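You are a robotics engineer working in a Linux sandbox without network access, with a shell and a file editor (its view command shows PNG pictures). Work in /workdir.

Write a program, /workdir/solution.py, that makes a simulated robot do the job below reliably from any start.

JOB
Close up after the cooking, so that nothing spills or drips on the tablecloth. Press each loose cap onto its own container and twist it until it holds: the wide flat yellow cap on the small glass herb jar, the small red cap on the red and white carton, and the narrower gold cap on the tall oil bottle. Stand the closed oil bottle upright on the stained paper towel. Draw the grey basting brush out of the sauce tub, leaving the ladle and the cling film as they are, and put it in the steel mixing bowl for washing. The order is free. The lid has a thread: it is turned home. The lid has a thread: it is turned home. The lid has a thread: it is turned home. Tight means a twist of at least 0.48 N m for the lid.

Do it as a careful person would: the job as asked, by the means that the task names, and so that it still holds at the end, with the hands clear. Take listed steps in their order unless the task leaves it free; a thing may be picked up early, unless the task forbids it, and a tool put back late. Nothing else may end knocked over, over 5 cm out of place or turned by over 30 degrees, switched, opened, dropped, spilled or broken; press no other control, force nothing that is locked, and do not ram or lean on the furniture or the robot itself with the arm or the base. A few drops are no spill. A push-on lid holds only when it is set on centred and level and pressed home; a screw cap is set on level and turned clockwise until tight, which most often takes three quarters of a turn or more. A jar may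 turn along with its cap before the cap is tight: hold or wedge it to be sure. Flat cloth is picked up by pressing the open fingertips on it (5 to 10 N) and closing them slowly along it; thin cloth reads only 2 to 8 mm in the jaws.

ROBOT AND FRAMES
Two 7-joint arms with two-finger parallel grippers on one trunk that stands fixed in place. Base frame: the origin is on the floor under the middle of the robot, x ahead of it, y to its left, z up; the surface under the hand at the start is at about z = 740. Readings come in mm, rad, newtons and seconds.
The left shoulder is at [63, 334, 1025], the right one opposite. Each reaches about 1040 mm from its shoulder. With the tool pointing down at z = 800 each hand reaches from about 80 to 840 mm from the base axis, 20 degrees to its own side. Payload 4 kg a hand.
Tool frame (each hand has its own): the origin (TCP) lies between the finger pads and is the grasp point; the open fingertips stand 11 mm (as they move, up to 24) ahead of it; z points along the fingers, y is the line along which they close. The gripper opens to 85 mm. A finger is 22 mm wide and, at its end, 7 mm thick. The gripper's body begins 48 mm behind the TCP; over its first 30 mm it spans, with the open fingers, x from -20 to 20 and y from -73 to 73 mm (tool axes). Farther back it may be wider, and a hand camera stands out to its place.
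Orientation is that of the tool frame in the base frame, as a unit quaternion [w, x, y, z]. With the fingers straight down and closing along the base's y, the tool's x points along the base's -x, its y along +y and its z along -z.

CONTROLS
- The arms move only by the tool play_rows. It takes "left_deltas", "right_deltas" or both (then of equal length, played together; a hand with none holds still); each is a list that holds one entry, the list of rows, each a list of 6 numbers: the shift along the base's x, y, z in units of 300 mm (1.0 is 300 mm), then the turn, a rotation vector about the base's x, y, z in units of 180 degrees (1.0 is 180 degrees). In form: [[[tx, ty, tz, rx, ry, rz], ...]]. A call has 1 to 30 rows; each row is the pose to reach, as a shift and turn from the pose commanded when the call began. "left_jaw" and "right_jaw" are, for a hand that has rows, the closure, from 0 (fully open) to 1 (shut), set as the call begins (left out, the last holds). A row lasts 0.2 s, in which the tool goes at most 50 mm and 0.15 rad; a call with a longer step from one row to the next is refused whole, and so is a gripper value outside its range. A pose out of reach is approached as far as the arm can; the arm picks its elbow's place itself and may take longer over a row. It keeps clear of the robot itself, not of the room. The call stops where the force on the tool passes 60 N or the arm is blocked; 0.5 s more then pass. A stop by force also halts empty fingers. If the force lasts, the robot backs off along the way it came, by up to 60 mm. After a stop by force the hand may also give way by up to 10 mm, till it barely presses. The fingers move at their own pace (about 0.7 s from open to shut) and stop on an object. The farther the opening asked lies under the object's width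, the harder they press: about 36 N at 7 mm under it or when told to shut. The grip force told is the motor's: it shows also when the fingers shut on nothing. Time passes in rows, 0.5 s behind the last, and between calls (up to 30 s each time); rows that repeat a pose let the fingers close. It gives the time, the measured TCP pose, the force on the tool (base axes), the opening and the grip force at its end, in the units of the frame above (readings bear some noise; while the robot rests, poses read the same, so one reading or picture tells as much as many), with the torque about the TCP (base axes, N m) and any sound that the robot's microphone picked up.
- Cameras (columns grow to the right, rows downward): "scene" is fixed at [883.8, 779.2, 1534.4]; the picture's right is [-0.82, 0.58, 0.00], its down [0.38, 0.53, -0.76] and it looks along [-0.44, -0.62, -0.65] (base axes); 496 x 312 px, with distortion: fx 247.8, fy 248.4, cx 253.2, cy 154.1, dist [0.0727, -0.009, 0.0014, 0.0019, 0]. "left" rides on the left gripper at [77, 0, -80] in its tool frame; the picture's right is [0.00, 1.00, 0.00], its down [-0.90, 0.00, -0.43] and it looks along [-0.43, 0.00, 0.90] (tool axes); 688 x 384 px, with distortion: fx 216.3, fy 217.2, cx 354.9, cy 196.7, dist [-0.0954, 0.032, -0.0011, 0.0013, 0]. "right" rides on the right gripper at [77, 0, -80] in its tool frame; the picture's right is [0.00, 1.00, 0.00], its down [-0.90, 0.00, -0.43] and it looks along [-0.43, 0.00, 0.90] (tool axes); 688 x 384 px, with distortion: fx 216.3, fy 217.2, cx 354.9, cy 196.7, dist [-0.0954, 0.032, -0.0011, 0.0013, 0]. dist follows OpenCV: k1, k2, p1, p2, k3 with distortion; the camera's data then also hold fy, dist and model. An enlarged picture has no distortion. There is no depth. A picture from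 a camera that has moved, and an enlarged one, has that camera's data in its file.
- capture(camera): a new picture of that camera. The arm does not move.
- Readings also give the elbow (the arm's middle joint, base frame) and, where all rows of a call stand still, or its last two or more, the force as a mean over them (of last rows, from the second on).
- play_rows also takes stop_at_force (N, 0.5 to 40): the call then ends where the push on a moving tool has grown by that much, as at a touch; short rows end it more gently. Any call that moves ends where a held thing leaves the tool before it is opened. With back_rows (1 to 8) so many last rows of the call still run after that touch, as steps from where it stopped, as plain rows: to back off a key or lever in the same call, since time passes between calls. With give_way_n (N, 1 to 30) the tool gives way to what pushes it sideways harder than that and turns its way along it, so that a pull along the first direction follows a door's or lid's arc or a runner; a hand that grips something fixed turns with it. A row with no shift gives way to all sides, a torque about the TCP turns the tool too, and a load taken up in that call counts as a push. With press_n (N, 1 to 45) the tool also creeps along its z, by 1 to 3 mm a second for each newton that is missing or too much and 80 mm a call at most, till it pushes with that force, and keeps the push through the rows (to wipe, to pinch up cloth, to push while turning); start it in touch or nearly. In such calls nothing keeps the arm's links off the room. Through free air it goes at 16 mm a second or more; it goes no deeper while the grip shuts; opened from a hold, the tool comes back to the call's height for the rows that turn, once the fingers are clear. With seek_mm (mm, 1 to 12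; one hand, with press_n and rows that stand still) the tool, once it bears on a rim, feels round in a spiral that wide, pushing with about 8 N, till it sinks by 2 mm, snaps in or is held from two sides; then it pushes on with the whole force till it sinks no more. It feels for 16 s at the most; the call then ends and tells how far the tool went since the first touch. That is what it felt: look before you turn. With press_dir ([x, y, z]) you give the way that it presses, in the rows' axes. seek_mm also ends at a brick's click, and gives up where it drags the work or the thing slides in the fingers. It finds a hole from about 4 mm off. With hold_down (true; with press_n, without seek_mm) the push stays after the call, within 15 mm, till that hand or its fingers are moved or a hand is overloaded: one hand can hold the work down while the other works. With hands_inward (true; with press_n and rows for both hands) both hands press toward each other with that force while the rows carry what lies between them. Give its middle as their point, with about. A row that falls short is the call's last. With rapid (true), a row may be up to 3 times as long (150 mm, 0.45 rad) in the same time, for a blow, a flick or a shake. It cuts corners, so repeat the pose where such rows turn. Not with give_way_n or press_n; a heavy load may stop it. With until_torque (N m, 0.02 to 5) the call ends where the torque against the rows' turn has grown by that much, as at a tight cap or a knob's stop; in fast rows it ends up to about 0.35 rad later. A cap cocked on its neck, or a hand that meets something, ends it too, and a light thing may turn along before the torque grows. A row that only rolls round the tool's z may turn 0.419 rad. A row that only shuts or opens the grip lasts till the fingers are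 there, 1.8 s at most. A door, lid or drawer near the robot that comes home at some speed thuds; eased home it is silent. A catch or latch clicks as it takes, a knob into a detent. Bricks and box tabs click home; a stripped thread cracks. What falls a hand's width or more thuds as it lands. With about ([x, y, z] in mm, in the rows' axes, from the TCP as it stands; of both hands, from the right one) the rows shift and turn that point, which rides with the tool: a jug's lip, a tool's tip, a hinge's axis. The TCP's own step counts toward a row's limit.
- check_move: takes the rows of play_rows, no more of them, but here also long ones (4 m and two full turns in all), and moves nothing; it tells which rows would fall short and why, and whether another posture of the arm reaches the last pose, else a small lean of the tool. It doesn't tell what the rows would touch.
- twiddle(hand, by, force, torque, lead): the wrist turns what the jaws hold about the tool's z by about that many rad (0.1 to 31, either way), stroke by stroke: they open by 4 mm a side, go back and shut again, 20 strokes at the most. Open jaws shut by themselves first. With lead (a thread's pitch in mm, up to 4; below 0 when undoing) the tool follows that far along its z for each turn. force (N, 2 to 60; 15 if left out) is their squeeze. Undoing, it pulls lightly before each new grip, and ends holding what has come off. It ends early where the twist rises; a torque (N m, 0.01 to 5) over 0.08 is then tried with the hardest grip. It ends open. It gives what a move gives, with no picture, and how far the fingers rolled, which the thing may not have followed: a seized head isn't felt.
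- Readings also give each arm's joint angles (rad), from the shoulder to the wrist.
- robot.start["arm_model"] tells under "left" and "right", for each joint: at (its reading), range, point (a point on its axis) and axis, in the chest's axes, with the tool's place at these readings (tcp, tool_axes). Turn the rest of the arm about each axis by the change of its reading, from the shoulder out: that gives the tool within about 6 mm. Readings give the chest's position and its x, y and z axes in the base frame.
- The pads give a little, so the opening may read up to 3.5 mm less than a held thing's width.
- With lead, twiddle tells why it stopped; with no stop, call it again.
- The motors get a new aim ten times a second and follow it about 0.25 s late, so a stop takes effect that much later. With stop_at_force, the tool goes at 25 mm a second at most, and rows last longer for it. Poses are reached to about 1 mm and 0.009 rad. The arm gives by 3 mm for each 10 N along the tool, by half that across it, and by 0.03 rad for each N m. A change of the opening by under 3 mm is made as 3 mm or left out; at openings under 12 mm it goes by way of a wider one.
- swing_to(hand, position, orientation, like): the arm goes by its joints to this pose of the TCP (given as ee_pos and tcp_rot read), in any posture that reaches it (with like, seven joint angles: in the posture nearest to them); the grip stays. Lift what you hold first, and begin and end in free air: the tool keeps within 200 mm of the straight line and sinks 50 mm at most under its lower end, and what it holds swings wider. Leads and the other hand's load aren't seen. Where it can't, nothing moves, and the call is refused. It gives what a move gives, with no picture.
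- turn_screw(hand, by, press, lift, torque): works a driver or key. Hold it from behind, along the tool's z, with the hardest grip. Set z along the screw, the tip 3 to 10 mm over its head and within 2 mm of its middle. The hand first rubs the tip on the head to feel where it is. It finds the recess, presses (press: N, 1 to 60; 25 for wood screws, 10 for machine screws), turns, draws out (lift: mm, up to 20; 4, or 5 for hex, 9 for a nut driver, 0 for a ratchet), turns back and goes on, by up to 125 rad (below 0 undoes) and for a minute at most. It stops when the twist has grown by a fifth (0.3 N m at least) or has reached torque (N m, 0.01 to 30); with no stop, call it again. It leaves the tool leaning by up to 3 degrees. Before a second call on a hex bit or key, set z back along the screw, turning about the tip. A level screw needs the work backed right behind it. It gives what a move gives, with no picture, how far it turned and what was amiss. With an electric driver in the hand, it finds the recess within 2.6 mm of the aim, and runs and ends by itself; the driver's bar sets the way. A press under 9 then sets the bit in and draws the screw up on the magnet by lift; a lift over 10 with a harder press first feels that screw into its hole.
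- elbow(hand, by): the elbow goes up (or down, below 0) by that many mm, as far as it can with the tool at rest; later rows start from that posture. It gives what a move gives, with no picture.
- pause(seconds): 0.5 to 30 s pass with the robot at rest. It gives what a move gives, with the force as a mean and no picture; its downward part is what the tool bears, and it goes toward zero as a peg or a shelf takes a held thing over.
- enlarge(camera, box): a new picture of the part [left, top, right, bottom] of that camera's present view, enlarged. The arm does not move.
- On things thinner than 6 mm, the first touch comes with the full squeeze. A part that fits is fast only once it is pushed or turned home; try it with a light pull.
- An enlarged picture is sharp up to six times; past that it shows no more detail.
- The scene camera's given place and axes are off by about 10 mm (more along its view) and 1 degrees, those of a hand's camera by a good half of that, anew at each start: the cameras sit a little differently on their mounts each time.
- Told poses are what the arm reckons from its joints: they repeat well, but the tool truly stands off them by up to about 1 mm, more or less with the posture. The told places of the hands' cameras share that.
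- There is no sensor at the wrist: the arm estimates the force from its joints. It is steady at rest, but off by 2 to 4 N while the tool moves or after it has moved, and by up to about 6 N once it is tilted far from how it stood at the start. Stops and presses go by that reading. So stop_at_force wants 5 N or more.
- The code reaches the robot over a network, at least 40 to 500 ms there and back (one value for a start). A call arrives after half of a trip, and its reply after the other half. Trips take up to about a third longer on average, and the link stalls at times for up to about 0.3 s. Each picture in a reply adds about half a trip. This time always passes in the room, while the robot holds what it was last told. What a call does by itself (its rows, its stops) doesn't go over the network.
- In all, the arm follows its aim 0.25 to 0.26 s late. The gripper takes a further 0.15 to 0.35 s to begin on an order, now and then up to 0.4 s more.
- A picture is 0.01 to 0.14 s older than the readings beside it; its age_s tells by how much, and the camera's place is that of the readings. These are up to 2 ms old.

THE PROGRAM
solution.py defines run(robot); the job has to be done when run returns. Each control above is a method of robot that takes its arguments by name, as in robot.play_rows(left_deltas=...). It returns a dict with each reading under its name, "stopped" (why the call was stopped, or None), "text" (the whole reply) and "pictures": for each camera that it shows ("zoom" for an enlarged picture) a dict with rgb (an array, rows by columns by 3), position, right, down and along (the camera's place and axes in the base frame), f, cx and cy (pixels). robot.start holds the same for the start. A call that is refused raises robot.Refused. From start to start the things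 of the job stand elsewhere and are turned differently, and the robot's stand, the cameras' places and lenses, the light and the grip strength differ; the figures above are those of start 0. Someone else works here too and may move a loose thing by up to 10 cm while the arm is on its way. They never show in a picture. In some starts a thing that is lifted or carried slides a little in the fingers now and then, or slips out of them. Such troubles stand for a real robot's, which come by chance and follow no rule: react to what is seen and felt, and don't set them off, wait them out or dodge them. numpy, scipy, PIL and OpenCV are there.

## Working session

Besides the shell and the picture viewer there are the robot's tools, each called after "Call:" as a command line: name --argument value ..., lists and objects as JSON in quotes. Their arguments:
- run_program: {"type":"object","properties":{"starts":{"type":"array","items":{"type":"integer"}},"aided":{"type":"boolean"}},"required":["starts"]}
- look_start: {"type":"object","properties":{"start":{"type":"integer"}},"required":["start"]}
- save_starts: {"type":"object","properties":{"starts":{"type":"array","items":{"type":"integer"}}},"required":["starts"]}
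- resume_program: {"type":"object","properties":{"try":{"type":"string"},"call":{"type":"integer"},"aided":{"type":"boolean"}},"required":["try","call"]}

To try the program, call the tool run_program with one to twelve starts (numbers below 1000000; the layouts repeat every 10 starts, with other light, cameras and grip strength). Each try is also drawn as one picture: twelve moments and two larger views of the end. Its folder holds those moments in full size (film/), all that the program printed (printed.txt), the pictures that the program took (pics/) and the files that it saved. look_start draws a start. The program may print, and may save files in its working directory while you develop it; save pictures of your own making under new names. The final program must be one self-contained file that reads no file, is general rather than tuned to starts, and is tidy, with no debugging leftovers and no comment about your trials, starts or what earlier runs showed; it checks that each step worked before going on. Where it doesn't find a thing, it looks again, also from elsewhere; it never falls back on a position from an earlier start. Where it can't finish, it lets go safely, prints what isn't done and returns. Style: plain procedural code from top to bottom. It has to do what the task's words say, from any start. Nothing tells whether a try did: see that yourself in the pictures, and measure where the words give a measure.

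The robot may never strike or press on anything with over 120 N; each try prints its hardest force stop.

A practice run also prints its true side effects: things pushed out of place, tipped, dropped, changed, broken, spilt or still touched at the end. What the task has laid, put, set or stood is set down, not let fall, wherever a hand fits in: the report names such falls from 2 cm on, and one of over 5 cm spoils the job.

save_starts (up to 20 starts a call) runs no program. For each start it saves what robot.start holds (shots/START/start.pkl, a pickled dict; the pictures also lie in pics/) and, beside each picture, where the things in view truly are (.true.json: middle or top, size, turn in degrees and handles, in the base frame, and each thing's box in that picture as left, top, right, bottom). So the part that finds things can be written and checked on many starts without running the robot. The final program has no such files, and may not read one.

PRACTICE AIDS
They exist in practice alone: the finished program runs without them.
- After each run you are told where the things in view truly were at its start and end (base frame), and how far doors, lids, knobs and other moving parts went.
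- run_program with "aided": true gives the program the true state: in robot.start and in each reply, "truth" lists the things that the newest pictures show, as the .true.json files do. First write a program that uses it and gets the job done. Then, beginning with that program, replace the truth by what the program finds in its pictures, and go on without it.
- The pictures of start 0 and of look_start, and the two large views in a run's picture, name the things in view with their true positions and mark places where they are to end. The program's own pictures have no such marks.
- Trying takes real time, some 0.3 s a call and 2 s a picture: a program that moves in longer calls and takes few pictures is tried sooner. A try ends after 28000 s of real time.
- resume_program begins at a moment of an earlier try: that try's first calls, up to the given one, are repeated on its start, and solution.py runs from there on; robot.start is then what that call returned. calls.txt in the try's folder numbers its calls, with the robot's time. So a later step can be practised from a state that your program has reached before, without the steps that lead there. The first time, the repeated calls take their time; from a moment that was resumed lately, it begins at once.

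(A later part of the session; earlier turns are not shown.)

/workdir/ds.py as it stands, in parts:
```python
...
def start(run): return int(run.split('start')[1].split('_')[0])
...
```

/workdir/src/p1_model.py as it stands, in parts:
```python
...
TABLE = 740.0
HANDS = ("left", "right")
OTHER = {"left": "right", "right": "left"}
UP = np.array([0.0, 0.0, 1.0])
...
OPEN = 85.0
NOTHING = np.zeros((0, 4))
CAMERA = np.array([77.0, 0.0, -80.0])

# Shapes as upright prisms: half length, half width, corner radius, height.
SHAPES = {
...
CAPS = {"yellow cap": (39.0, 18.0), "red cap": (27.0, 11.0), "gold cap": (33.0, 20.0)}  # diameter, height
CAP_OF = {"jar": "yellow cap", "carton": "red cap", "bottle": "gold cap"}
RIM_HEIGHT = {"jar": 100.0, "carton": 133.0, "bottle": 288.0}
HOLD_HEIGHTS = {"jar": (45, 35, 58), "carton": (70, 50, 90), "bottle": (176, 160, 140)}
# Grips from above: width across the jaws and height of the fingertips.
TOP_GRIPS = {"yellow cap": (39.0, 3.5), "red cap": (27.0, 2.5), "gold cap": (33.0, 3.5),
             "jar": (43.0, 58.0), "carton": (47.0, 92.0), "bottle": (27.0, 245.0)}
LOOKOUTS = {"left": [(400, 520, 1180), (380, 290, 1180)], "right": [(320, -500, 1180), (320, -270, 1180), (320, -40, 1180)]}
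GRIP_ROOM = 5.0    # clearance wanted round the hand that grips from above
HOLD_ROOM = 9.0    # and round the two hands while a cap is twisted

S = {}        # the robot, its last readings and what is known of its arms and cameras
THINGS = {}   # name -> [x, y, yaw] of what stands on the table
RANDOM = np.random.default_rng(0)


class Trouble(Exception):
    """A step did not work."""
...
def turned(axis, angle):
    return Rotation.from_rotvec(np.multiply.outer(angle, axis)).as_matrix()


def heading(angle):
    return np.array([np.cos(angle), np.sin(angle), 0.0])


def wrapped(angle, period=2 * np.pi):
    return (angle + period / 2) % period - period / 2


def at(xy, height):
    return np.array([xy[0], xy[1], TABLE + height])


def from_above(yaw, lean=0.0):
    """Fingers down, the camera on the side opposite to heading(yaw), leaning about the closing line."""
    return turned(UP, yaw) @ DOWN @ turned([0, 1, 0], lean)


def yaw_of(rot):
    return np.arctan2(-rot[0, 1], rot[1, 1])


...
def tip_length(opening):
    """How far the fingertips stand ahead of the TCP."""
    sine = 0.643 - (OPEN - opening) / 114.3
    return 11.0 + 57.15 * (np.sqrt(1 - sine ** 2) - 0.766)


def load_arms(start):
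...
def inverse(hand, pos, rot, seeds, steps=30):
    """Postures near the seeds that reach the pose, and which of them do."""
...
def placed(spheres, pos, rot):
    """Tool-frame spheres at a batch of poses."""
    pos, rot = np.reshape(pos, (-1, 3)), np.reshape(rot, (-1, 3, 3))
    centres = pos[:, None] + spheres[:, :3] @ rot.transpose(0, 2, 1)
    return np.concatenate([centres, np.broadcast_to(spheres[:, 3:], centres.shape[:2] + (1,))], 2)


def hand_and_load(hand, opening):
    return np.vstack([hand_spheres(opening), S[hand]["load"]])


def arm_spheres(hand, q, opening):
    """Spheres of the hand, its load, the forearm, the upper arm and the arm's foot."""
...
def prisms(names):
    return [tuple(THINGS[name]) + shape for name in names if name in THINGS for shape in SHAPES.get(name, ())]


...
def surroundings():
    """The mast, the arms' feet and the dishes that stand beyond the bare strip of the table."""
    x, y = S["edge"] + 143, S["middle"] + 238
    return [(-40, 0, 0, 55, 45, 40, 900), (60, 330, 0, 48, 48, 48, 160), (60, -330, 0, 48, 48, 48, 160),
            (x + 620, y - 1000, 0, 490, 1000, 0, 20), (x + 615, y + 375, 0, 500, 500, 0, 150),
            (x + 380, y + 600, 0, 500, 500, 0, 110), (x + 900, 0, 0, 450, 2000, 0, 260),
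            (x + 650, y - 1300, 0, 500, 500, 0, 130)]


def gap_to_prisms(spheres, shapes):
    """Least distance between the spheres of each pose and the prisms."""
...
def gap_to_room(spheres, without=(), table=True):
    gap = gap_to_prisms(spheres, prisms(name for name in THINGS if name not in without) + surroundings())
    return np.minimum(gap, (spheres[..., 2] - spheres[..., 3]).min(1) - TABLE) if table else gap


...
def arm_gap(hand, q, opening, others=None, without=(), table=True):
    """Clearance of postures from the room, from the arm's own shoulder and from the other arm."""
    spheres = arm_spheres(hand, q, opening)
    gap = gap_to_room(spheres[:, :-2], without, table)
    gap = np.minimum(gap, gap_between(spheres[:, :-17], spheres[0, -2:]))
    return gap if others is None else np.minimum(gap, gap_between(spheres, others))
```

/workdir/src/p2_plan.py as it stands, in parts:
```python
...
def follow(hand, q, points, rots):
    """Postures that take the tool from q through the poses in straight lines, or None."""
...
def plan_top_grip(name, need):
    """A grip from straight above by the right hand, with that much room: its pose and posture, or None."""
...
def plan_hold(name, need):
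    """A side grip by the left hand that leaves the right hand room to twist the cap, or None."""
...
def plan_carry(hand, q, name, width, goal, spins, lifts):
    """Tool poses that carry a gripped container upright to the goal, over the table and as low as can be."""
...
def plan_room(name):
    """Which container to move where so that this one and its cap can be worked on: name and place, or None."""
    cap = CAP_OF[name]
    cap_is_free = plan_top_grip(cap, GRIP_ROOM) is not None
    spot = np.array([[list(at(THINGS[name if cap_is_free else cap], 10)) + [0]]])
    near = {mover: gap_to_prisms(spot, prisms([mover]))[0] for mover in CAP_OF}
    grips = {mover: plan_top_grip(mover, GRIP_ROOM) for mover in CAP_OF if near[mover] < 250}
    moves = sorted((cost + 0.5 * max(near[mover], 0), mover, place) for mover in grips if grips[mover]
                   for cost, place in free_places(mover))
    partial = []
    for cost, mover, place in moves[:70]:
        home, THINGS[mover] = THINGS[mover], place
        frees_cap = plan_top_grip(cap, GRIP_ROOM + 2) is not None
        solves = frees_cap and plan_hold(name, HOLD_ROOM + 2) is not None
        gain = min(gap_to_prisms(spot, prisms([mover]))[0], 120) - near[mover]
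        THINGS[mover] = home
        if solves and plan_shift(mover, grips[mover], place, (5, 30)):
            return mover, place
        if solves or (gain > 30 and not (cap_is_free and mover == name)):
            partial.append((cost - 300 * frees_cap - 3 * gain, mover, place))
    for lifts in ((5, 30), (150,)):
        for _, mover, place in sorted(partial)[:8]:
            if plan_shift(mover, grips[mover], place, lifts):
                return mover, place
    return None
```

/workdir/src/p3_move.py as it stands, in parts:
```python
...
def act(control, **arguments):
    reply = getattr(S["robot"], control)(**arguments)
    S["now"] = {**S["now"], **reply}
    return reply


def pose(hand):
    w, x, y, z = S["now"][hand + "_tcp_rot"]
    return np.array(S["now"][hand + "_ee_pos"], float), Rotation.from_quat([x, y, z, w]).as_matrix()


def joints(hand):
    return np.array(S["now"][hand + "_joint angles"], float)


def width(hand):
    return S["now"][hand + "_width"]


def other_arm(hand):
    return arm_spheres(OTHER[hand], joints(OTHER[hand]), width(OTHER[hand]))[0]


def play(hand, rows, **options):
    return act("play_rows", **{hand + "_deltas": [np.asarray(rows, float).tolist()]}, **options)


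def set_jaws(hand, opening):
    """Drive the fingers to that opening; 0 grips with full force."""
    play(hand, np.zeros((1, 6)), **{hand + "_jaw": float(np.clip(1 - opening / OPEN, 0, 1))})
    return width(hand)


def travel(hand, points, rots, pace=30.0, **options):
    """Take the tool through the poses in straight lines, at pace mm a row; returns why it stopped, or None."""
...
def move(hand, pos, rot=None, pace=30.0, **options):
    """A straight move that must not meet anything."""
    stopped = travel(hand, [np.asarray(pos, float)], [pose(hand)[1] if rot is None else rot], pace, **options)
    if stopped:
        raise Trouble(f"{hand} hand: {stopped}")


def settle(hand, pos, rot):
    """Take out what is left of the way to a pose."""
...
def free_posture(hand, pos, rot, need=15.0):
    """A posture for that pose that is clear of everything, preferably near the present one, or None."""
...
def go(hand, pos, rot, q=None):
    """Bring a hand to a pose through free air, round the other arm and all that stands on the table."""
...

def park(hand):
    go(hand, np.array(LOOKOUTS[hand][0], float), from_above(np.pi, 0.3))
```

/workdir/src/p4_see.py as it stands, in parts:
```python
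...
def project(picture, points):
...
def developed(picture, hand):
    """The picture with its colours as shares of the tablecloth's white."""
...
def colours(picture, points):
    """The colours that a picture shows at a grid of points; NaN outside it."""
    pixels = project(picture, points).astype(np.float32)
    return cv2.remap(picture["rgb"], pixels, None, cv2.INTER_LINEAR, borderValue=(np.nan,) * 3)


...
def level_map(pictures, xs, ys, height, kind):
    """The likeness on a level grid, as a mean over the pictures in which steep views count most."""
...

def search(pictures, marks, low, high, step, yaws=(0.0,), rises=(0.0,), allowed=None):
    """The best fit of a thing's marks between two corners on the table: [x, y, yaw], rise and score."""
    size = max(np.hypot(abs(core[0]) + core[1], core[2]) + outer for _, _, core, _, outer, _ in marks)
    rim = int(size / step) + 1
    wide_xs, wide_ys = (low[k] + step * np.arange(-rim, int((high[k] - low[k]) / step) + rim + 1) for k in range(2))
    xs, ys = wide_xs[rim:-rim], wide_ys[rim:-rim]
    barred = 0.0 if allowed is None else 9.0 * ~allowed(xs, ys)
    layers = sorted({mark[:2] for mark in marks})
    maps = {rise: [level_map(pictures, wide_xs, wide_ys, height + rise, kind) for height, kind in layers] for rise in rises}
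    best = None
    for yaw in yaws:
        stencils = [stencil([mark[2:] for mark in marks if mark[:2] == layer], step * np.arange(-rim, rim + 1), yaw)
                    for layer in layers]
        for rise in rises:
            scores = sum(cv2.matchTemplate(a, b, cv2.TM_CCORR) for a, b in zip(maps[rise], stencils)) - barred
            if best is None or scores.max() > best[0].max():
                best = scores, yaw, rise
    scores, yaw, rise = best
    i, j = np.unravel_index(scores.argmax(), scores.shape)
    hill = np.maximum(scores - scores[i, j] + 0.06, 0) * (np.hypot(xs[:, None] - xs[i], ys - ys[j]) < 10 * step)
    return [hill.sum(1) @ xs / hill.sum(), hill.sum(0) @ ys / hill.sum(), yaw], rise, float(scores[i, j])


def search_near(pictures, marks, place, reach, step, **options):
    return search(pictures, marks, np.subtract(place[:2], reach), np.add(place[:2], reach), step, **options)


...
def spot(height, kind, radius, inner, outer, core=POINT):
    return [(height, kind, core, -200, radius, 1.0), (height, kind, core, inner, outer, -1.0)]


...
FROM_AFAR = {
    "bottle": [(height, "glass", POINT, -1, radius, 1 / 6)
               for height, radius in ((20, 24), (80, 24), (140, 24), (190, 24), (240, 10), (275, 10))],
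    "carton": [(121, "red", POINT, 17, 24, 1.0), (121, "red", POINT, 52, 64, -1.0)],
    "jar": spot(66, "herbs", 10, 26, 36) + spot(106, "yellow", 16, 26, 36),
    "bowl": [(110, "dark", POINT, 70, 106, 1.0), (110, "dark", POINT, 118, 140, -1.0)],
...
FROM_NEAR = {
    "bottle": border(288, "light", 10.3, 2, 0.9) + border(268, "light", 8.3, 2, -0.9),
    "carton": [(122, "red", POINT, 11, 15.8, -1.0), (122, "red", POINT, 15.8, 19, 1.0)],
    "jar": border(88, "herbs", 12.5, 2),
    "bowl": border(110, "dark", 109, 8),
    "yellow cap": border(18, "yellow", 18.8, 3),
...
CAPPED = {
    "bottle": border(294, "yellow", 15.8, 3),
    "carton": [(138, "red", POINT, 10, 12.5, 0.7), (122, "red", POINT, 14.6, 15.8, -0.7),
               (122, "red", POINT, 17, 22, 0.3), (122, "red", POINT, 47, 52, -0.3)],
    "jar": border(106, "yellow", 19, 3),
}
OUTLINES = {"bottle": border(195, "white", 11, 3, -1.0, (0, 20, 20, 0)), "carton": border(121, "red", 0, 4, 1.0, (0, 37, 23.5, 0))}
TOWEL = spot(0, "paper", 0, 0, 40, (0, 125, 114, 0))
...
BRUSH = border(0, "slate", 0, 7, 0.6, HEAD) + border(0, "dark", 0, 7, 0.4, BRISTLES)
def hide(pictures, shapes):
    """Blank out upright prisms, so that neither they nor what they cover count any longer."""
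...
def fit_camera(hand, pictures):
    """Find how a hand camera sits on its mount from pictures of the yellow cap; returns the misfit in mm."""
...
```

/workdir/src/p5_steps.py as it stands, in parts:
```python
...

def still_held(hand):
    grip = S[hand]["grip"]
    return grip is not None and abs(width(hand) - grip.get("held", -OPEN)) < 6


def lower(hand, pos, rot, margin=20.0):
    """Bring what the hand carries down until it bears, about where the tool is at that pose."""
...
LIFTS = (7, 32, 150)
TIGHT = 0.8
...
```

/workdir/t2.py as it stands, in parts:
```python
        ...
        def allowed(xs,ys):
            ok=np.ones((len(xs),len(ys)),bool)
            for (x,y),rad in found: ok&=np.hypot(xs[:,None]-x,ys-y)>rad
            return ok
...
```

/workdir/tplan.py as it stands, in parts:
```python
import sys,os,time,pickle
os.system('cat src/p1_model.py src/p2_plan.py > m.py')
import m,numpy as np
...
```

```bash
cd /workdir && cat > src/p5_look.py <<'E'


# ---------------------------------------------------------------- looking

def capture(hand):
    picture = act("capture", camera=hand)["pictures"][hand]
    save(picture, "wide")  #DBG
    return developed(picture, hand)


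def enlarge(hand, point, span):
    """An enlarged picture of about span mm round a point."""
    pos, rot = pose(hand)
    lens = dict(S["robot"].start["pictures"][hand], hand=hand, position=pos + rot @ CAMERA,
                **dict(zip(("right", "down", "along"), CAMERA_AXES @ rot.T)))
    u, v = project(lens, point)
    half = max(span / 2 * lens["f"] / ((point - lens["position"]) @ lens["along"]), 32)
    box = np.clip((u - half * 1.3, v - half, u + half * 1.3, v + half), 0, np.shape(lens["rgb"])[1::-1] * 2)
    picture = act("enlarge", camera=hand, box=box.astype(int).tolist())["pictures"]["zoom"]
    save(picture, "zoom")  #DBG
    return developed(picture, hand)


def hover(hand, point, yaw=None, heights=(200, 280, 360, 430)):
    """Bring a hand's camera straight above a point."""
    yaw = yaw_of(pose(hand)[1]) if yaw is None else yaw
    for height in heights:
        for turn in (0, 0.5, -0.5, 1, -1, 1.6, -1.6, 2.3, -2.3, 3.1):
            rot = from_above(yaw + turn)
            pos = point + UP * height - rot @ CAMERA
            if gap_to_room(placed(hand_and_load(hand, width(hand)), pos, rot))[0] > 25:
                q = free_posture(hand, pos, rot, 25)
                if q is not None and abs(q[6]) < 2.7:
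                    return go(hand, pos, rot, q)
    raise Trouble(f"the {hand} hand has no place to look at {np.round(point)} from")


def require(*names):
    for name in names:
        if name not in THINGS:
            raise Trouble(f"the {name} is not to be seen")


def examine(name, yaw=None):
    """Measure a thing from straight above, and see whether it wears its cap; returns the picture, or None."""
    hand = "left" if THINGS[name][1] > S["middle"] + 170 else "right"
    hand = "right" if still_held("left") or still_held("right") else hand
    for _ in range(3):
        aim = at(THINGS[name], TOP_HEIGHT[name])
        if name == "bowl":
            hover(hand, aim, yaw, (280, 360))
            picture, step = capture(hand), 1.5
        else:
            hover(hand, aim, yaw)
            picture, step = enlarge(hand, aim, 130), 0.4
        fits = [search_near([picture], marks[name], aim, 45, step) for marks in (FROM_NEAR, CAPPED) if name in marks]
        best = int(np.argmax([score for _, _, score in fits]))
        place, _, score = fits[best]
        note("examine", name, np.round(place, 1), [round(f[2], 2) for f in fits])  #DBG
        if score < 0.42:
            return None
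        if name in OUTLINES:
            turns = np.arange(0, np.pi if name == "carton" else np.pi / 2, 0.03)
            turn = search_near([picture], OUTLINES[name], place, 1, 1, yaws=turns)[0][2]
            place[2] = THINGS[name][2] + wrapped(turn - THINGS[name][2], np.pi)
        THINGS[name], S["capped"][name] = place, best == 1
        if np.hypot(*(place[:2] - aim[:2])) < 8 * step / 0.4:
            return picture
    return None


def locate(name, yaw=None):
    require(name)
    picture = examine(name, yaw)
    if picture is None:
        raise Trouble(f"the {name} is no longer where it was")
    return picture


def calibrate(hand):
    """Look at the yellow cap from two heights and two opposite sides to learn how the camera sits."""
    locate("yellow cap")
    aim, pictures = at(THINGS["yellow cap"], TOP_HEIGHT["yellow cap"]), []
    for height, yaw in ((400, -1.57), (200, -1.57), (200, 1.57), (400, 1.57)):
        if not pictures:
            park(OTHER[hand])
        hover(hand, aim, yaw, (height, height + 60, height + 160))
        pictures.append(enlarge(hand, aim, 120))
    misfit = fit_camera(hand, pictures)
    note("calibrated", hand, S[hand]["camera"].round(3), round(misfit, 2))  #DBG
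    if not misfit < 0.9:
        S[hand]["camera"] = np.zeros(6)
        raise Trouble(f"the pictures of the {hand} camera do not agree")
    S["calibrated"].append(hand)


def look_round(offset):
    """Pictures of the table from high above."""
    pictures = []
    for hand in HANDS:
        rise(hand)
    for hand in HANDS:
        places = LOOKOUTS[hand][::-1] if hand == "left" else LOOKOUTS[hand]
        if hand == "right" and pose(hand)[0][1] > places[1][1]:
            places = places[::-1]
        for place in places:
            go_high(hand, np.add(place, offset))
            pictures.append(capture(hand))
    return pictures


def find_table(pictures):
    """The table's near edge, and the towel, which tells where along the table the dishes stand."""
    xs = np.arange(100, 500, 2.0)
    white = np.median(level_map(pictures, xs, np.arange(-700, 300, 10.0), 0, "white"), axis=1)
    edge = xs[np.argmax(np.cumsum(0.5 - white))]
    towel, _, score = search(pictures, TOWEL, (edge + 100, -200), (edge + 250, 500), 4)
    note("towel", edge, np.round(towel), round(score, 2))  #DBG
    if score > 0.2:
        THINGS["towel"] = towel
        if "right" not in S["calibrated"] or not S["done"]:
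            S.update(edge=edge, middle=towel[1] - 238)
    require("towel")


def find(name, pictures):
    """Search the pictures for a thing, and look closely at any likely place where it was not known to be."""
    known, barred = THINGS.pop(name, None), []
    low, high = (S["edge"] - 10, -850), (S["edge"] + 340, S["middle"] + (100 if name == "bowl" else 380))
    for _ in range(3):
        place, _, score = search(pictures, FROM_AFAR[name], low, high, 4, barred=barred)
        note("find", name, np.round(place), round(score, 2))  #DBG
        if score < 0.2:
            break
        if known is not None and np.hypot(place[0] - known[0], place[1] - known[1]) < 15:
            THINGS[name] = known
            break
        THINGS[name] = place[:2] + [0.0 if known is None else known[2]]
        if examine(name) is not None:
            break
        barred.append(THINGS.pop(name))


def survey():
    """Bring all that is known of the table up to date, looking from further places for what is missing."""
    wanted = list(FROM_AFAR)
    for offset in ((0, 0, 0), (130, 115, 0), (-20, -115, -30)):
        pictures = look_round(offset)
        if len(wanted) == len(FROM_AFAR):
            find_table(pictures)
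            S["views"] = pictures
        for name in FROM_AFAR:
            in_hand = still_held("right") and S["right"]["grip"]["name"] == name
            if in_hand or any(cap == name and S["capped"].get(container) for container, cap in CAP_OF.items()):
                THINGS.pop(name, None)
                wanted = [other for other in wanted if other != name]
            elif name in wanted:
                find(name, pictures)
            hide(pictures, prisms([name]))
        wanted = [name for name in wanted if name not in THINGS]
        for container, cap in CAP_OF.items():
            if cap in wanted and container in THINGS:
                examine(container)
                wanted = [name for name in wanted if name != cap or not S["capped"][container]]
        if not wanted:
            break
    if "right" not in S["calibrated"]:
        for hand in HANDS:
            if hand not in S["calibrated"]:
                calibrate(hand)
        for name in FROM_AFAR:
            if name in THINGS:
                locate(name)


def cap_has_slid(cap):
    """Whether the cap in the right hand no longer reaches to both ends of its place between the fingers."""
    diameter, height = CAPS[cap]
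    foot = tip_length(diameter) + TOP_GRIPS[cap][1]
    near, far = np.array([diameter / 2, 0, foot]), np.array([-diameter / 2, 0, foot - height])
    along = (far - near) / np.linalg.norm(far - near)
    points = np.array([near + 5.3 * along, far - 1.2 * along])[:, None] + np.linspace(-2, 2, 9)[:, None] * [0, 1, 0]
    pos, rot = pose("right")
    logs = np.log(colours(enlarge("right", pos + rot @ [0, 0, 12], 75), pos + points @ rot.T).mean(1) + 0.01)
    tints = logs[:, 0] - logs[:, 1] if cap == "red cap" else logs[:, 1] - logs[:, 2]
    note("in hand", cap, tints.round(2))  #DBG
    return not tints.min() > 0.3


def find_brush():
    """The brush's place in the last pictures of the whole table: its neck and the heading of its handle."""
    place, height, score = search(S["views"], BRUSH, (S["edge"], -850), (S["edge"] + 520, S["middle"] + 650), 4,
                                  yaws=np.radians(np.arange(0, 360, 15)), rises=(15, 45, 75, 105))
    note("find brush", np.round(place, 1), height, round(score, 2))  #DBG
    if score < 0.22:
        raise Trouble("the brush is not to be seen")
    S["brush"] = (at(place, height), place[2])


def locate_brush(hand):
    """Measure the brush from both sides."""
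    neck, yaw = S["brush"]
    pictures, head = [], neck - 30 * heading(yaw)
    for side in (-55, 55):
        hover(hand, head + side * heading(yaw + np.pi / 2), heights=(260, 340))
        pictures.append(enlarge(hand, head, 260))
    place, height, _ = search_near(pictures, BRUSH, neck, 36, 2, yaws=yaw + np.radians(np.arange(-25, 26, 5)),
                                   rises=neck[2] - TABLE + np.arange(-24, 25, 6))
    place, height, score = search_near(pictures, BRUSH, place, 4, 0.8, yaws=place[2] + np.radians(np.arange(-4, 5, 2)),
                                       rises=height + np.arange(-6, 7, 1.5))
    note("brush", np.round(place, 2), height, round(score, 2))  #DBG
    if score < 0.4:
        raise Trouble("the brush is no longer where it was")
    S["brush"] = (at(place, max(height - 2, 12)), place[2])


def brush_is_in_bowl():
    score = search_near([locate("bowl")], spot(40, "slate", 11, 32, 42), THINGS["bowl"], 80, 2)[2]
    note("in bowl", round(score, 2))  #DBG
    return score > 0.4
E
cat > src/dbg.py <<'E'


def save(p, tag):
    import pickle, os
    S["n"] = S.get("n", 0) + 1
    pickle.dump({"pic": p, "pose": {h: pose(h) for h in HANDS}, "things": dict(THINGS), "w": {h: width(h) for h in HANDS}, "cam": {h: (S[h]["camera"], S[h].get("cast")) for h in HANDS}}, open(f"d{S['n']:03d}_{tag}.pkl", "wb"))
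def note(*a):
    with open("notes.txt", "a") as f: print(S["now"]["time_s"], f"#{S.get('n', 0)}", *a, file=f)
def log(tag, h="right"):
    r = S["now"]
    ex = [l for l in r['text'].split('\n') if not l.startswith(('left_', 'right_', 'time_s', 'chest', 'left joints', 'right joints', 'stopped', 'head pan'))]
    note(tag, h[0], r[h + '_ee_pos'], 'F', r[h + '_wrist_force'], 'Tz', r['right_torque'][2], r['left_torque'][2],
          'w', r[h + '_width'], r[h + '_grip_force'], (r['stopped'] or '')[:70], ex or "")
E
git mv -k src/p5_steps.py src/p6_steps.py 2>/dev/null || mv src/p5_steps.py src/p6_steps.py
mkdir -p old; cp src/p6_steps.py old/p5_steps_aided.py; mv src/p4_truth.py src/data.py old/
python3 - <<'E'
import re
def sub(f,a,b,n=1):
    s=open(f).read(); assert a in s,(f,a); open(f,'w').write(s.replace(a,b) if n==0 else s.replace(a,b,n))
f='src/p1_model.py'
sub(f,'CAMERA = np.array([77.0, 0.0, -80.0])\n','CAMERA = np.array([77.0, 0.0, -80.0])\nCAMERA_AXES = np.array([[0, 1, 0], [-0.903, 0, -0.429], [-0.429, 0, 0.903]])  # right, down, along\n')
sub(f,'RIM_HEIGHT = {"jar": 100.0, "carton": 133.0, "bottle": 288.0}\n','TOP_HEIGHT = {"jar": 100.0, "carton": 133.0, "bottle": 288.0, "bowl": 110.0,\n              "yellow cap": 18.0, "red cap": 11.0, "gold cap": 20.0}\nCAP_DEPTH = {"jar": 12.0, "carton": 5.5, "bottle": 14.5}  # how far a cap goes down over the neck\n')
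sub(f,'HOLD_ROOM = 9.0    # and round the two hands while a cap is twisted\n','HOLD_ROOM = 9.0    # and round the two hands while a cap is twisted\nLIFTS = (10, 32, 150)  # heights at which a container may be carried\nTIGHT = 0.75       # twist at which a cap is left\nTIGHT_ENOUGH = 0.56  # twist that will do where the fingers slip before that\nTRIES = 5\n')
sub(f,'''    return [(-40, 0, 0, 55, 45, 40, 900),''','''    anything = [(x + 350, 0, 0, 500, 1000, 0, 300)] * S["wary"]
    return anything + [
            (-40, 0, 0, 55, 45, 40, 900),''')
sub('src/p2_plan.py','RIM_HEIGHT','TOP_HEIGHT',0)
sub('src/p2_plan.py','for mover in CAP_OF}\n    grips = {mover: plan_top_grip(mover, GRIP_ROOM) for mover in CAP_OF if near[mover] < 250}','for mover in CAP_OF if mover in THINGS}\n    grips = {mover: plan_top_grip(mover, GRIP_ROOM) for mover in near if near[mover] < 250}')
sub('src/p2_plan.py','cap_is_free = plan_top_grip(cap, GRIP_ROOM) is not None','cap_is_free = cap not in THINGS or plan_top_grip(cap, GRIP_ROOM) is not None')
sub('src/p2_plan.py','frees_cap = plan_top_grip(cap, GRIP_ROOM + 2) is not None','frees_cap = cap not in THINGS or plan_top_grip(cap, GRIP_ROOM + 2) is not None')
sub('src/p2_plan.py','(5, 30)):\n            return','LIFTS[:2]):\n            return')
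sub('src/p2_plan.py','for lifts in ((5, 30), (150,)):','for lifts in (LIFTS[:2], LIFTS[2:]):')
f='src/p4_see.py'
sub(f,'rises=(0.0,), allowed=None):','rises=(0.0,), barred=()):')
sub(f,'    barred = 0.0 if allowed is None else 9.0 * ~allowed(xs, ys)\n','    penalty = sum(9.0 * (np.hypot(xs[:, None] - x, ys - y) < 30) for x, y, _ in barred)\n')
sub(f,'stencils)) - barred','stencils)) - penalty')
f='src/p3_move.py'
s=open(f).read()
s=re.sub(r'^(\s+note\(.*\))$',r'\1  #DBG',s,flags=re.M)
s=s.replace('''        note("settle", shift.round(2), turn.round(4))  #DBG\n''','')
s=s[:s.index('def park(hand)')]+'''def rise(hand):
    """Lift a hand straight up over all that stands on the table, as far as it goes freely."""
    pos, rot = pose(hand)
    for top in (1130, 1070, 1000):
        line = np.linspace(pos, np.r_[pos[:2], top], 7)[1:]
        way = follow(hand, joints(hand), line, rot) if pos[2] < top - 10 else None
        if way is not None:
            gaps = arm_gap(hand, way, width(hand), other_arm(hand))
            if gaps.min() > min(gaps[0], 15) - 2:
                travel(hand, line[-1:], [rot], pace=40)
                return


def go_high(hand, pos):
    """Bring a hand to a place high over the table, trusting nothing to stand where it stood."""
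    S["wary"] = True
    S["wary"] = bool(arm_gap(hand, joints(hand), width(hand))[0] > 0)
    try:
        go(hand, np.asarray(pos, float), from_above(np.pi, 0.3))
    finally:
        S["wary"] = False


def park(hand):
    if np.linalg.norm(pose(hand)[0] - LOOKOUTS[hand][0]) > 10:
        rise(hand)
        go_high(hand, LOOKOUTS[hand][0])
'''
s=s.replace('''def other_arm(hand):''','''def still_held(hand):
    grip = S[hand]["grip"]
    return grip is not None and width(hand) > grip.get("shut", OPEN) + 2


def other_arm(hand):''')
open(f,'w').write(s)
E
cat > src/p6_steps.py <<'E'


# ---------------------------------------------------------------- taking and letting go

def squeeze(hand):
    """Shut the fingers on what the hand has come for, gently on the carton."""
    grip = S[hand]["grip"]
    grip["shut"] = grip["width"] - 5 if grip["name"] == "carton" else 0.0
    got = set_jaws(hand, grip["shut"])
    log("took " + grip["name"], hand)  #DBG
    if not still_held(hand) or abs(got - grip["width"]) > grip.get("slack", 4.5):
        raise Trouble(f"the {grip['name']} is not in the fingers")


def approach(hand, name, grip):
    """Bring the open fingers round a thing by the planned way."""
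    set_jaws(hand, grip["opening"])
    go(hand, grip["before"], grip["rot"], grip["q"])
    S[hand]["grip"] = dict(grip, name=name)
    back = grip["before"] - grip["pos"]
    move(hand, grip["pos"] + back * (28 if name in CAPS else 55) / np.linalg.norm(back), grip["rot"])
    move(hand, grip["pos"], grip["rot"], stop_at_force=12)
    settle(hand, grip["pos"], grip["rot"])


def take(hand, name, grip):
    approach(hand, name, grip)
    squeeze(hand)


def take_from_above(name):
    grip = plan_top_grip(name, GRIP_ROOM - 2)
    locate(name, grip and grip["yaw"])
    grip = plan_top_grip(name, GRIP_ROOM - 2)
    if grip is None:
        raise Trouble(f"no room to grip the {name}")
    take("right", name, grip)
    return grip


def lower(hand, pos, rot, margin=20.0):
    """Bring what the hand carries down until it bears, about where the tool is at that pose."""
    if pose(hand)[0][2] > pos[2] + margin:
        move(hand, pos + margin * UP, rot, pace=25)
    travel(hand, [pos - margin * UP], [rot], pace=3, stop_at_force=7)
    log("lowered", hand)  #DBG
    S[hand]["load"] = NOTHING


def release(hand):
    """Open the fingers and draw them away as they came."""
    grip, S[hand]["grip"], S[hand]["load"] = S[hand]["grip"], None, NOTHING
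    if grip is not None:
        set_jaws(hand, grip["opening"])
        pos, rot = pose(hand)
        back = grip["before"] - grip["pos"]
        back = rot @ grip["rot"].T @ back if back[:2].any() else back
        for share in (1, 0.6, 0.25):
            clear = pos + share * back + (1 - share) * 130 * UP
            if follow(hand, joints(hand), [(pos + clear) / 2, clear], rot) is not None:
                break
        travel(hand, [clear], [rot], pace=25)


def back_off():
    """Stand down a container and let go of all that bears on the table; a lifted cap or brush stays in hand."""
    for hand in HANDS[::-1]:
        grip, (pos, rot) = S[hand]["grip"], pose(hand)
        lifted = still_held(hand) and len(S[hand]["load"]) > 0
        if lifted and grip["name"] not in CAP_OF:
            travel(hand, [pos + 50 * UP], [rot], stop_at_force=25)
            continue
        if lifted:
            travel(hand, [np.r_[pos[:2], grip["pos"][2] - 20]], [rot], pace=4, stop_at_force=7)
        release(hand)


def put_down():
    """Return a cap or brush that is still in hand to where it was picked up."""
    for hand in HANDS[::-1]:
        grip = S[hand]["grip"]
        if still_held(hand):
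            go(hand, grip["before"], grip["rot"], grip["q"])
            lower(hand, grip["pos"], grip["rot"])
            if grip["name"] in CAPS:
                THINGS[grip["name"]] = [grip["pos"][0], grip["pos"][1], 0.0]
        release(hand)
        if grip is not None:
            park(hand)


# ---------------------------------------------------------------- containers

def carry(hand, name, goal, spins):
    """Lift a gripped container, carry it low over the table and stand it down."""
    route = plan_carry(hand, joints(hand), name, S[hand]["grip"]["width"], goal, spins, LIFTS)
    if route is None:
        raise Trouble(f"no way to carry the {name}")
    S[hand]["load"] = np.array([[0.0, 0.0, 0.0, 20.0]])
    stopped = travel(hand, route["tcps"][:1], route["tools"][:1], pace=12)
    log("lifted %s %d" % (name, route["lift"]), hand)  #DBG
    stopped = stopped or travel(hand, route["tcps"][1:], route["tools"][1:], pace=30)
    log("carried " + name, hand)  #DBG
    if stopped or not still_held(hand):
        del THINGS[name]
        raise Trouble(f"carrying the {name}: {stopped or 'it has slipped'}")
    lower(hand, route["tcps"][-1] - route["lift"] * UP, route["tools"][-1])
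    THINGS[name] = [goal[0], goal[1], THINGS[name][2] + route["spin"]]
    release(hand)
    locate(name)


def shift(name, place):
    """Move a container along the table with the right hand."""
    take_from_above(name)
    carry("right", name, place, [wrapped(place[2] - THINGS[name][2], np.pi) if name == "carton" else 0.0])


def make_room(name):
    """Move containers aside until the cap can be gripped and its container held; returns the hold."""
    cap = CAP_OF[name]
    for _ in range(5):
        hold = (cap not in THINGS or plan_top_grip(cap, GRIP_ROOM)) and plan_hold(name, HOLD_ROOM)
        room = None if hold else plan_room(name)
        if room is None:
            break
        note("room", room)  #DBG
        S["homes"].setdefault(room[0], THINGS[room[0]])
        shift(*room)
    return hold or hold_for(name)


def hold_for(name):
    hold = plan_hold(name, HOLD_ROOM - 4)
    if hold is None:
        raise Trouble(f"no room to hold the {name}")
    return hold


def stand_bottle():
    if not still_held("left"):
        locate("bottle")
        make_room("bottle")
        park("right")
        take("left", "bottle", hold_for("bottle"))
    park("right")
    along = pose("left")[1][:, 2]
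    carry("left", "bottle", THINGS["towel"], np.radians([-90, -110, -70, -130]) - np.arctan2(along[1], along[0]))


# ---------------------------------------------------------------- caps

def roll(angle, pace, sink=0.0, **options):
    """Turn the right hand clockwise about the upright."""
    count = int(abs(angle) / pace) + 1
    return play("right", np.linspace(0, 1, count + 1)[1:, None] * [0, 0, -sink / 300, 0, 0, -angle / np.pi], **options)


def on_rim(name):
    """Where the right TCP is when the foot of the cap that it holds is level with the container's rim."""
    diameter, tips = TOP_GRIPS[CAP_OF[name]]
    return at(THINGS[name], TOP_HEIGHT[name] + tips + tip_length(diameter))


def depth_on(name):
    return on_rim(name)[2] - pose("right")[0][2]


def over_mouth(name, hold):
    """The right hand's pose and posture a little over a container, ready to twist."""
    pos, rot = on_rim(name) + 40 * UP, from_above(hold["twist"]["yaw"])
    return pos, rot, inverse("right", pos, rot, hold["twist"]["q"])[0][0]


def check_cap(cap):
    if not still_held("right") or cap_has_slid(cap):
        raise Trouble(f"the {cap} has slipped in the fingers")


def set_cap_on(name, hold):
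    """Pick the cap up, lower it onto its container, hold that and press the cap over the neck."""
    cap = CAP_OF[name]
    grip = take_from_above(cap)
    del THINGS[cap]
    S["right"]["load"] = np.array([[0.0, 0.0, 15.0, 21.0]])
    move("right", grip["pos"] + 40 * UP)
    locate(name, hold["twist"]["yaw"])
    check_cap(cap)
    hold = hold_for(name)
    z = hold["rot"][:, 2]; note(f"hold {name} az{np.degrees(np.arctan2(z[1], z[0])):.0f} dip{np.degrees(np.arcsin(-z[2])):.0f} {'up' if hold['rot'][2, 0] > 0 else 'dn'} z{hold['pos'][2] - 740:.0f} w{hold['width']:.0f} st{hold['twist']['stroke']:.1f} used {hold['twist']['used']:.1f} yaw {hold['twist']['yaw']:.2f}")  #DBG
    pos, rot, q = over_mouth(name, hold)
    go("right", pos, rot, q)
    check_cap(cap)
    move("right", on_rim(name) + 4 * UP, rot, pace=15, stop_at_force=12)
    settle("right", on_rim(name) + 4 * UP, rot)
    travel("right", [on_rim(name) - (CAP_DEPTH[name] + 5) * UP], [rot], pace=2, stop_at_force=7)
    log("touch %.1f" % depth_on(name))  #DBG
    check_cap(cap)
    take("left", name, hold)
    play("right", np.zeros((4, 6)), press_n=10)
    log("press %.1f" % depth_on(name))  #DBG
    if depth_on(name) < 2.5:
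        play("right", np.zeros((2, 6)), press_n=10, seek_mm=5)
        log("seek %.1f" % depth_on(name))  #DBG
    if not 2.5 < depth_on(name) < CAP_DEPTH[name] + 6:
        raise Trouble(f"the {cap} does not go over the neck of the {name}")
    S["right"]["load"], S["turned"][name] = NOTHING, 0.0
    return hold


def grip_loose_cap(name):
    """Hold a container whose cap already sits on it, and grip the cap."""
    locate(name)
    hold, diameter = hold_for(name), CAPS[CAP_OF[name]][0]
    before, rot, q = over_mouth(name, hold)
    approach("right", CAP_OF[name], {"pos": on_rim(name) - CAP_DEPTH[name] * UP, "before": before, "rot": rot, "q": q,
                                     "width": diameter, "opening": diameter + 12})
    take("left", name, hold)
    squeeze("right")
    play("right", np.zeros((2, 6)), press_n=10, seek_mm=3)
    return hold


def regrip(name, angle):
    """Let go of the cap, turn the hand by that angle and grip it again."""
    set_jaws("right", CAPS[CAP_OF[name]][0] + 10)
    roll(angle, 0.3)
    roll(0, 1, sink=CAP_DEPTH[name] - depth_on(name))
    squeeze("right")


def twist_between_hands():
    """The twist on the cap, as the mean of what the two hands feel."""
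    return (S["now"]["right_torque"][2] - S["now"]["left_torque"][2]) / 2


def twist_home(name, twist):
    """Turn the cap clockwise, stroke by stroke, until it is tight."""
    rest, used, total, slow, felt = twist_between_hands(), twist["used"], 0.0, 0, []
    while total < 4 * np.pi and slow < 14:
        if twist["stroke"] - used < 0.1:
            regrip(name, -used)
            rest, used = (rest + twist_between_hands()) / 2, 0.0
        before = yaw_of(pose("right")[1])
        reply = roll(0.06, 0.031) if slow else roll(twist["stroke"] - used, 0.1, until_torque=0.35)
        step = wrapped(before - yaw_of(pose("right")[1]))
        used, total = used + step, total + step
        felt.append(twist_between_hands() - rest)
        log("twist %.2f depth %.1f felt %.2f" % (total, depth_on(name), felt[-1]))  #DBG
        if np.mean(felt[-2:]) > TIGHT - 0.05 and felt[-1] > TIGHT:
            break
        slow = slow + 1 if reply["stopped"] or max(felt[-2:]) > 0.25 or slow == 1 else 0
    S["turned"][name] = S["turned"].get(name, 0.0) + total
    if np.mean(sorted(felt)[-2:]) < TIGHT_ENOUGH:
        raise Trouble(f"the cap of the {name} does not come tight")
    print(f"The cap of the {name} is tight: {max(felt):.2f} N m after {S['turned'][name]:.1f} rad.")


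def close(name):
    require(name)
    if not S["capped"][name]:
        require(CAP_OF[name])
    hold = make_room(name)
    hold = grip_loose_cap(name) if S["capped"][name] else set_cap_on(name, hold)
    S["capped"][name] = True
    twist_home(name, hold["twist"])
    release("right")
    locate(name)
    if not S["capped"][name]:
        raise Trouble(f"the cap is not on the {name}")
    S["done"].add(name)
    if name == "bottle":
        stand_bottle()
    release("left")


# ---------------------------------------------------------------- brush

def plan_brush_grip(hand):
    """A grip from above on the neck of the brush's head, or None."""
    neck, yaw = S["brush"]
    for lean in (0.3, 0.0) if hand == "right" else (0.0,):
        for turn in sorted((0, np.pi), key=lambda turn: -np.cos(yaw + turn - yaw_of(pose(hand)[1]))):
            rot = turned(heading(yaw + np.pi / 2), lean) @ from_above(yaw + turn)
            pos = neck - rot[:, 2] * (tip_length(24) - 5)
            q = free_posture(hand, pos + 130 * UP, rot)
            way = None if q is None else follow(hand, q, [pos + 60 * UP, pos], rot)
            if way is not None and np.abs(way[:, 6]).max() < 2.8 and \
                    gap_to_prisms(arm_spheres(hand, way, 50), prisms(THINGS)).min() > 4:
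                return {"pos": pos, "before": pos + 130 * UP, "rot": rot, "q": q, "width": 25.0, "opening": 50.0, "slack": 12}
    return None


def lift_brush(hand):
    """Pick the brush up; returns its neck and its axes in the tool frame."""
    locate_brush(hand)
    (neck, yaw), grip = S["brush"], plan_brush_grip(hand)
    if grip is None:
        raise Trouble("the brush is out of reach")
    take(hand, "brush", grip)
    reaches = np.arange(-70, 180, 20)
    S[hand]["load"] = np.c_[(neck + reaches[:, None] * heading(yaw) - grip["pos"]) @ grip["rot"], np.where(reaches < 10, 20, 10)]
    move(hand, grip["pos"] + 30 * UP, pace=8)
    move(hand, grip["before"], pace=25)
    log("lifted brush", hand)  #DBG
    if not still_held(hand):
        raise Trouble("the brush has slipped")
    return grip["rot"].T @ (neck - grip["pos"]), grip["rot"].T @ turned(UP, yaw)


def lay_brush(hand, held, places):
    """Lay the brush down at the first of the places (neck, yaw, slope) that the hand can serve."""
    for neck, yaw, slope in places:
        rot = turned(UP, yaw) @ turned([0, 1, 0], -slope) @ held[1].T
        pos = neck - rot @ held[0]
        q = free_posture(hand, pos + 145 * UP, rot)
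        way = None if q is None else follow(hand, q, [pos + 60 * UP, pos], rot)
        if way is not None and np.abs(way[:, 6]).max() < 2.8 and \
                gap_to_prisms(arm_spheres(hand, way, 50), prisms(set(THINGS) - {"bowl"})).min() > 15:
            break
    else:
        raise Trouble("no room to lay the brush down")
    note("lay", neck, yaw)  #DBG
    go(hand, pos + 145 * UP, rot, q)
    if not still_held(hand):
        raise Trouble("the brush has slipped")
    lower(hand, pos, rot, 25)
    release(hand)
    S["brush"] = (neck, yaw)


def move_brush():
    """Bring the brush to the bowl; out of the right hand's reach, it goes by way of the stained towel."""
    if not brush_is_in_bowl():
        find_brush()
        if plan_brush_grip("right") is None:
            park("right")
            neck = at(THINGS["towel"], 12) + [-20, -10, 0]
            lay_brush("left", lift_brush("left"), [(neck, yaw, 0.0) for yaw in (-0.75, -2.4, 0.75)])
            park("left")
        held = lift_brush("right")
        locate("bowl")
        yaws = sorted(np.radians(np.arange(-180, 180, 30)), key=lambda yaw: -np.cos(yaw + 1.0))
        lay_brush("right", held, [(at(THINGS["bowl"], 62) + 22 * heading(yaw), yaw, 0.58) for yaw in yaws])
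        neck, yaw = S["brush"]
        THINGS["brush"] = [*(neck + 75 * heading(yaw))[:2], yaw]
        if not brush_is_in_bowl():
            del THINGS["brush"]
            raise Trouble("the brush is not in the bowl")
    S["done"].add("brush")


# ---------------------------------------------------------------- the job

def open_steps():
    """What is still to do, in order: what is amiss, the step that mends it and its arguments."""
    steps = [] if "brush" in S["done"] else [("the brush is not in the bowl", move_brush, ())]
    steps += [(f"the {name} is not closed", close, (name,)) for name in CAP_OF
              if name not in S["done"] or not S["capped"][name]]
    if "bottle" not in THINGS or np.abs(np.subtract(THINGS["bottle"], THINGS["towel"])[:2]).max() > 65:
        steps.append(("the bottle is not on the towel", stand_bottle if "bottle" in S["done"] else None, ()))
    for name, home in reversed(list(S["homes"].items())):
        away = np.subtract(THINGS.get(name, home), home)
        if name != "bottle" and (np.hypot(*away[:2]) > 25 or abs(wrapped(away[2], np.pi)) > 0.25):
            steps.append((f"the {name} is not back in its place", shift, (name, home)))
    return steps


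def run(robot):
    S.update(robot=robot, now=robot.start, edge=200.0, middle=0.0, wary=False, calibrated=[],
             capped={}, turned={}, homes={}, done=set())
    load_arms(robot.start)
    tried = []
    for _ in range(6 * TRIES):
        try:
            back_off()
            survey()
            put_down()
            steps = [step for step in open_steps() if step[1] and tried.count(step[0]) < TRIES]
            if not steps:
                break
            lack, step, arguments = steps[0]
            tried.append(lack)
            note("STEP", lack)  #DBG
            step(*arguments)
        except (Trouble, robot.Refused) as trouble:
            note("TROUBLE", trouble)  #DBG
            print(f"Looking again: {trouble}.")
    for step, arguments in ((back_off, ()), (put_down, ()), (park, ("left",)), (park, ("right",))):
        try:
            step(*arguments)
        except (Trouble, robot.Refused) as trouble:
            print(f"While clearing the hands: {trouble}.")
    undone = [lack for lack, _, _ in open_steps()]
    print("Not done: " + "; ".join(undone) + "." if undone else "Done.")
E
cat > build.sh <<'E'
# sh build.sh [final]
if [ "$1" = final ]; then cat src/p1_model.py src/p2_plan.py src/p3_move.py src/p4_see.py src/p5_look.py src/p6_steps.py | grep -v '#DBG' > solution.py
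else cat src/p1_model.py src/p2_plan.py src/p3_move.py src/p4_see.py src/p5_look.py src/dbg.py src/p6_steps.py > solution.py; fi
python3 -m py_compile solution.py && wc -l solution.py
E
sh build.sh; python3 -m pyflakes solution.py 2>&1 | head; cat fake.py | head -120
```

```text
1548 solution.py
python3.13: No module named pyflakes
# kinematic stand-in for the robot, to catch slips of the pen before a real try
import sys,pickle,os,numpy as np,importlib.util
from scipy.spatial.transform import Rotation as R
from layouts import layout
spec=importlib.util.spec_from_file_location('m','/workdir/solution.py'); m=importlib.util.module_from_spec(spec); spec.loader.exec_module(m)
n=int(sys.argv[1]); st=pickle.load(open(f'/workdir/shots/{n if n<10 else 0}/start.pkl','rb')); T=layout(n)
NAMES={'jar':'spice jar','carton':'passata carton','bottle':'olive oil bottle','towel':'stained paper towel','bowl':'steel mixing bowl','brush':'basting brush'}
Z={'jar':790,'carton':806,'bottle':884,'towel':741,'bowl':795,'yellow cap':749,'red cap':745.5,'gold cap':750}
O={k:[np.array([v[0],v[1],Z[k]],float),m.turned(m.UP,v[2])] for k,v in T.items()}
O['brush']=[np.array([T['towel'][0]+281,T['towel'][1]+205,840.]),m.turned(m.UP,-.19)]
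class Rb:
    class Refused(Exception): pass
    def __init__(s):
        m.load_arms(st); s.q={h:np.array(st[h+'_joint angles'],float) for h in m.HANDS}; s.w={h:85. for h in m.HANDS}; s.t=0; s.held={h:None for h in m.HANDS}; s.tw=0; s.n=0
        s.start={**st,**s.rep()}
    def rep(s,stopped=None):
        s.n+=1; r={'time_s':round(s.t,1),'stopped':stopped,'text':'','pictures':st['pictures']}
        for h in m.HANDS:
            p,t=(a[0] for a in m.forward(h,s.q[h])[:2]); x,y,z,w=R.from_matrix(t).as_quat()
            r.update({h+'_ee_pos':p.round(1).tolist(),h+'_tcp_rot':[w,x,y,z],h+'_joint angles':s.q[h].tolist(),h+'_width':s.w[h],h+'_wrist_force':[0,0,0],h+'_torque':[0,0,-max(s.tw-4.6,0)*3 if s.held['right'] else 0],h+'_grip_force':0})
            if s.held[h]: k,dp,dr=s.held[h]; O[k]=[p+t@dp,t@dr]
        r['truth']=[{'name':NAMES.get(k,'lid'),'centre':p.tolist(),'size':[m.CAPS.get(k,(0,))[0]],'yaw':np.degrees(np.arctan2(t[1,0],t[0,0])),'foot_top_z':[p[2]-9,p[2]+9]} for k,(p,t) in O.items()]
        return r
    def capture(s,camera): return s.rep()
    def enlarge(s,camera,box): return dict(s.rep(),pictures={'zoom':st['pictures'][camera]})
    def swing_to(s,hand,position,orientation,like):
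        w,x,y,z=orientation; q,ok=m.inverse(hand,np.array(position),R.from_quat([x,y,z,w]).as_matrix(),like); assert ok[0]
        s.t+=1+np.abs(q[0]-s.q[hand]).max()*3; s.q[hand]=q[0]; return s.rep()
    def play_rows(s,**a):
        h='left' if 'left_deltas' in a else 'right'; rows=np.array(a[h+'_deltas'][0]); p,t=(x[0] for x in m.forward(h,s.q[h])[:2]); s.t+=.8+.2*len(rows); stop=None
        assert len(rows)<=30 and np.linalg.norm(np.diff(np.vstack([np.zeros(6),rows])[:,:3],axis=0),axis=1).max()*300<50
        if h+'_jaw' in a:
            w=85*(1-a[h+'_jaw']); g=m.S[h]['grip']
            if w>s.w[h]+1: s.held[h]=None; s.w[h]=w
            elif g and w<g['width']:
                k=g['name']; s.w[h]=g['width']; s.held[h]=(k,t.T@(O[k][0]-p),t.T@O[k][1])
                if k in m.CAPS and O[k][0][2]<760: s.tw=0
            else: s.w[h]=w
        for r in rows:
            goal=p+r[:3]*300
            if 'stop_at_force' in a and s.held[h] and r[2]<0:
                k=s.held[h][0]; z=O[k][0][2]+r[2]*300
                floor=Z.get(k,749)
                if k in m.CAPS:
                    for c in m.CAP_OF:
                        if np.hypot(*(O[c][0]-O[k][0])[:2])<10: floor+=m.RIM_HEIGHT[c]-5
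                if k=='brush' and np.hypot(*(O['bowl'][0]-O[k][0])[:2])<110: floor=825
                if z<floor-1: stop='touch'; break
            q,ok=m.inverse(h,goal,R.from_rotvec(r[3:]*np.pi).as_matrix()@t,s.q[h]); s.q[h]=q[0]
            if not ok[0]: stop='fell short'; break
            if 'until_torque' in a and s.tw-r[5]*np.pi>4.7: stop='torque'; break
        if h=='right' and s.held['left'] and s.held[h]: s.tw-=r[5]*np.pi
        return s.rep(stop)
m.save=lambda *a:None
m.run(Rb())
```

```bash
cd /workdir && cat > sub.py <<'E'
def sub(f,a,b,n=1):
    f='src/'+[x for x in __import__('os').listdir('src') if x.startswith(f) and x.endswith('.py')][0]
    s=open(f).read(); assert a in s,(f,a); assert n==0 or s.count(a)==1,(f,a,s.count(a)); open(f,'w').write(s.replace(a,b))
E
python3 - <<'E'
from sub import sub
sub('p6','''    require(name)
    if not S["capped"][name]:
        require(CAP_OF[name])
''','''    require(name)
    if S["capped"][name]:
        locate(name)
    if not S["capped"][name]:
        require(CAP_OF[name])
''')
sub('p6','''    if "bottle" not in THINGS or np.abs(np.subtract(THINGS["bottle"], THINGS["towel"])[:2]).max() > 65:''','''    if not {"bottle", "towel"} <= set(THINGS) or np.abs(np.subtract(THINGS["bottle"], THINGS["towel"])[:2]).max() > 65:''')
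sub('p6','''not S["capped"][name]]''','''not S["capped"].get(name)]''')
E
cat > lint.py <<'E'
import ast,builtins,sys,symtable
src=open('solution.py').read(); t=ast.parse(src); top=symtable.symtable(src,'s','exec')
g={s.get_name() for s in top.get_symbols() if s.is_assigned() or s.is_imported() or s.is_namespace()}
used=set()
def walk(tb):
    for s in tb.get_symbols():
        if s.is_referenced() and (s.is_global() or tb is top):
            used.add(s.get_name())
            if s.get_name() not in g and not hasattr(builtins,s.get_name()): print('undefined',s.get_name(),'in',tb.get_name())
        if tb is not top and s.is_local() and s.get_name() in g: print('shadows',s.get_name(),'in',tb.get_name())
        if tb is not top and s.is_local() and not s.is_referenced() and s.get_name()!='_' and not s.is_free() and not any(s.get_name() in [x.get_name() for x in c.get_symbols()] for c in tb.get_children()): print('unused local',s.get_name(),tb.get_name())
    for c in tb.get_children(): walk(c)
walk(top); print('unused',g-used-{'run'})
print('long lines',[i+1 for i,l in enumerate(src.split('\n')) if len(l)>125 and '#DBG' not in l])
E
sh build.sh; python3 lint.py
```

```text
1550 solution.py
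shadows height in at
shadows shift in forward
unused local first postures
shadows roll in postures
unused local tip hand_spheres
unused local half hand_spheres
unused local knuckle hand_spheres
shadows radius in arm_spheres
shadows height in gap_to_prisms
unused local .0 genexpr
shadows rise in plan_path
unused local .0 genexpr
unused local .0 genexpr
unused local .0 genexpr
shadows roll in plan_glide
shadows rise in plan_glide
shadows width in plan_top_grip
unused local yaw side_grips
unused local widths side_grips
shadows width in side_grips
shadows rise in side_grips
shadows height in side_grips
shadows width in plan_hold
unused local .0 genexpr
unused local .0 genexpr
unused local k genexpr
shadows width in plan_carry
unused local .0 genexpr
unused local .0 genexpr
unused local .0 genexpr
shadows spot in plan_room
unused local .0 genexpr
shadows shift in settle
unused local .0 genexpr
unused local .0 genexpr
unused local .0 genexpr
shadows height in on_level
shadows height in level_map
unused local pictures search
shadows rise in search
shadows height in search
unused local layer search
unused local .0 genexpr
unused local .0 genexpr
unused local .0 genexpr
unused local .0 genexpr
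shadows height in spot
shadows radius in spot
shadows height in border
shadows radius in border
shadows height in hide
unused local height hide
shadows height in fit_camera
shadows radius in fit_camera
shadows height in hover
shadows height in calibrate
unused local .0 genexpr
shadows height in cap_has_slid
shadows height in find_brush
shadows height in locate_brush
unused local os save
unused set()
long lines [287, 332, 418, 883, 1146, 1151, 1445, 1457]
```

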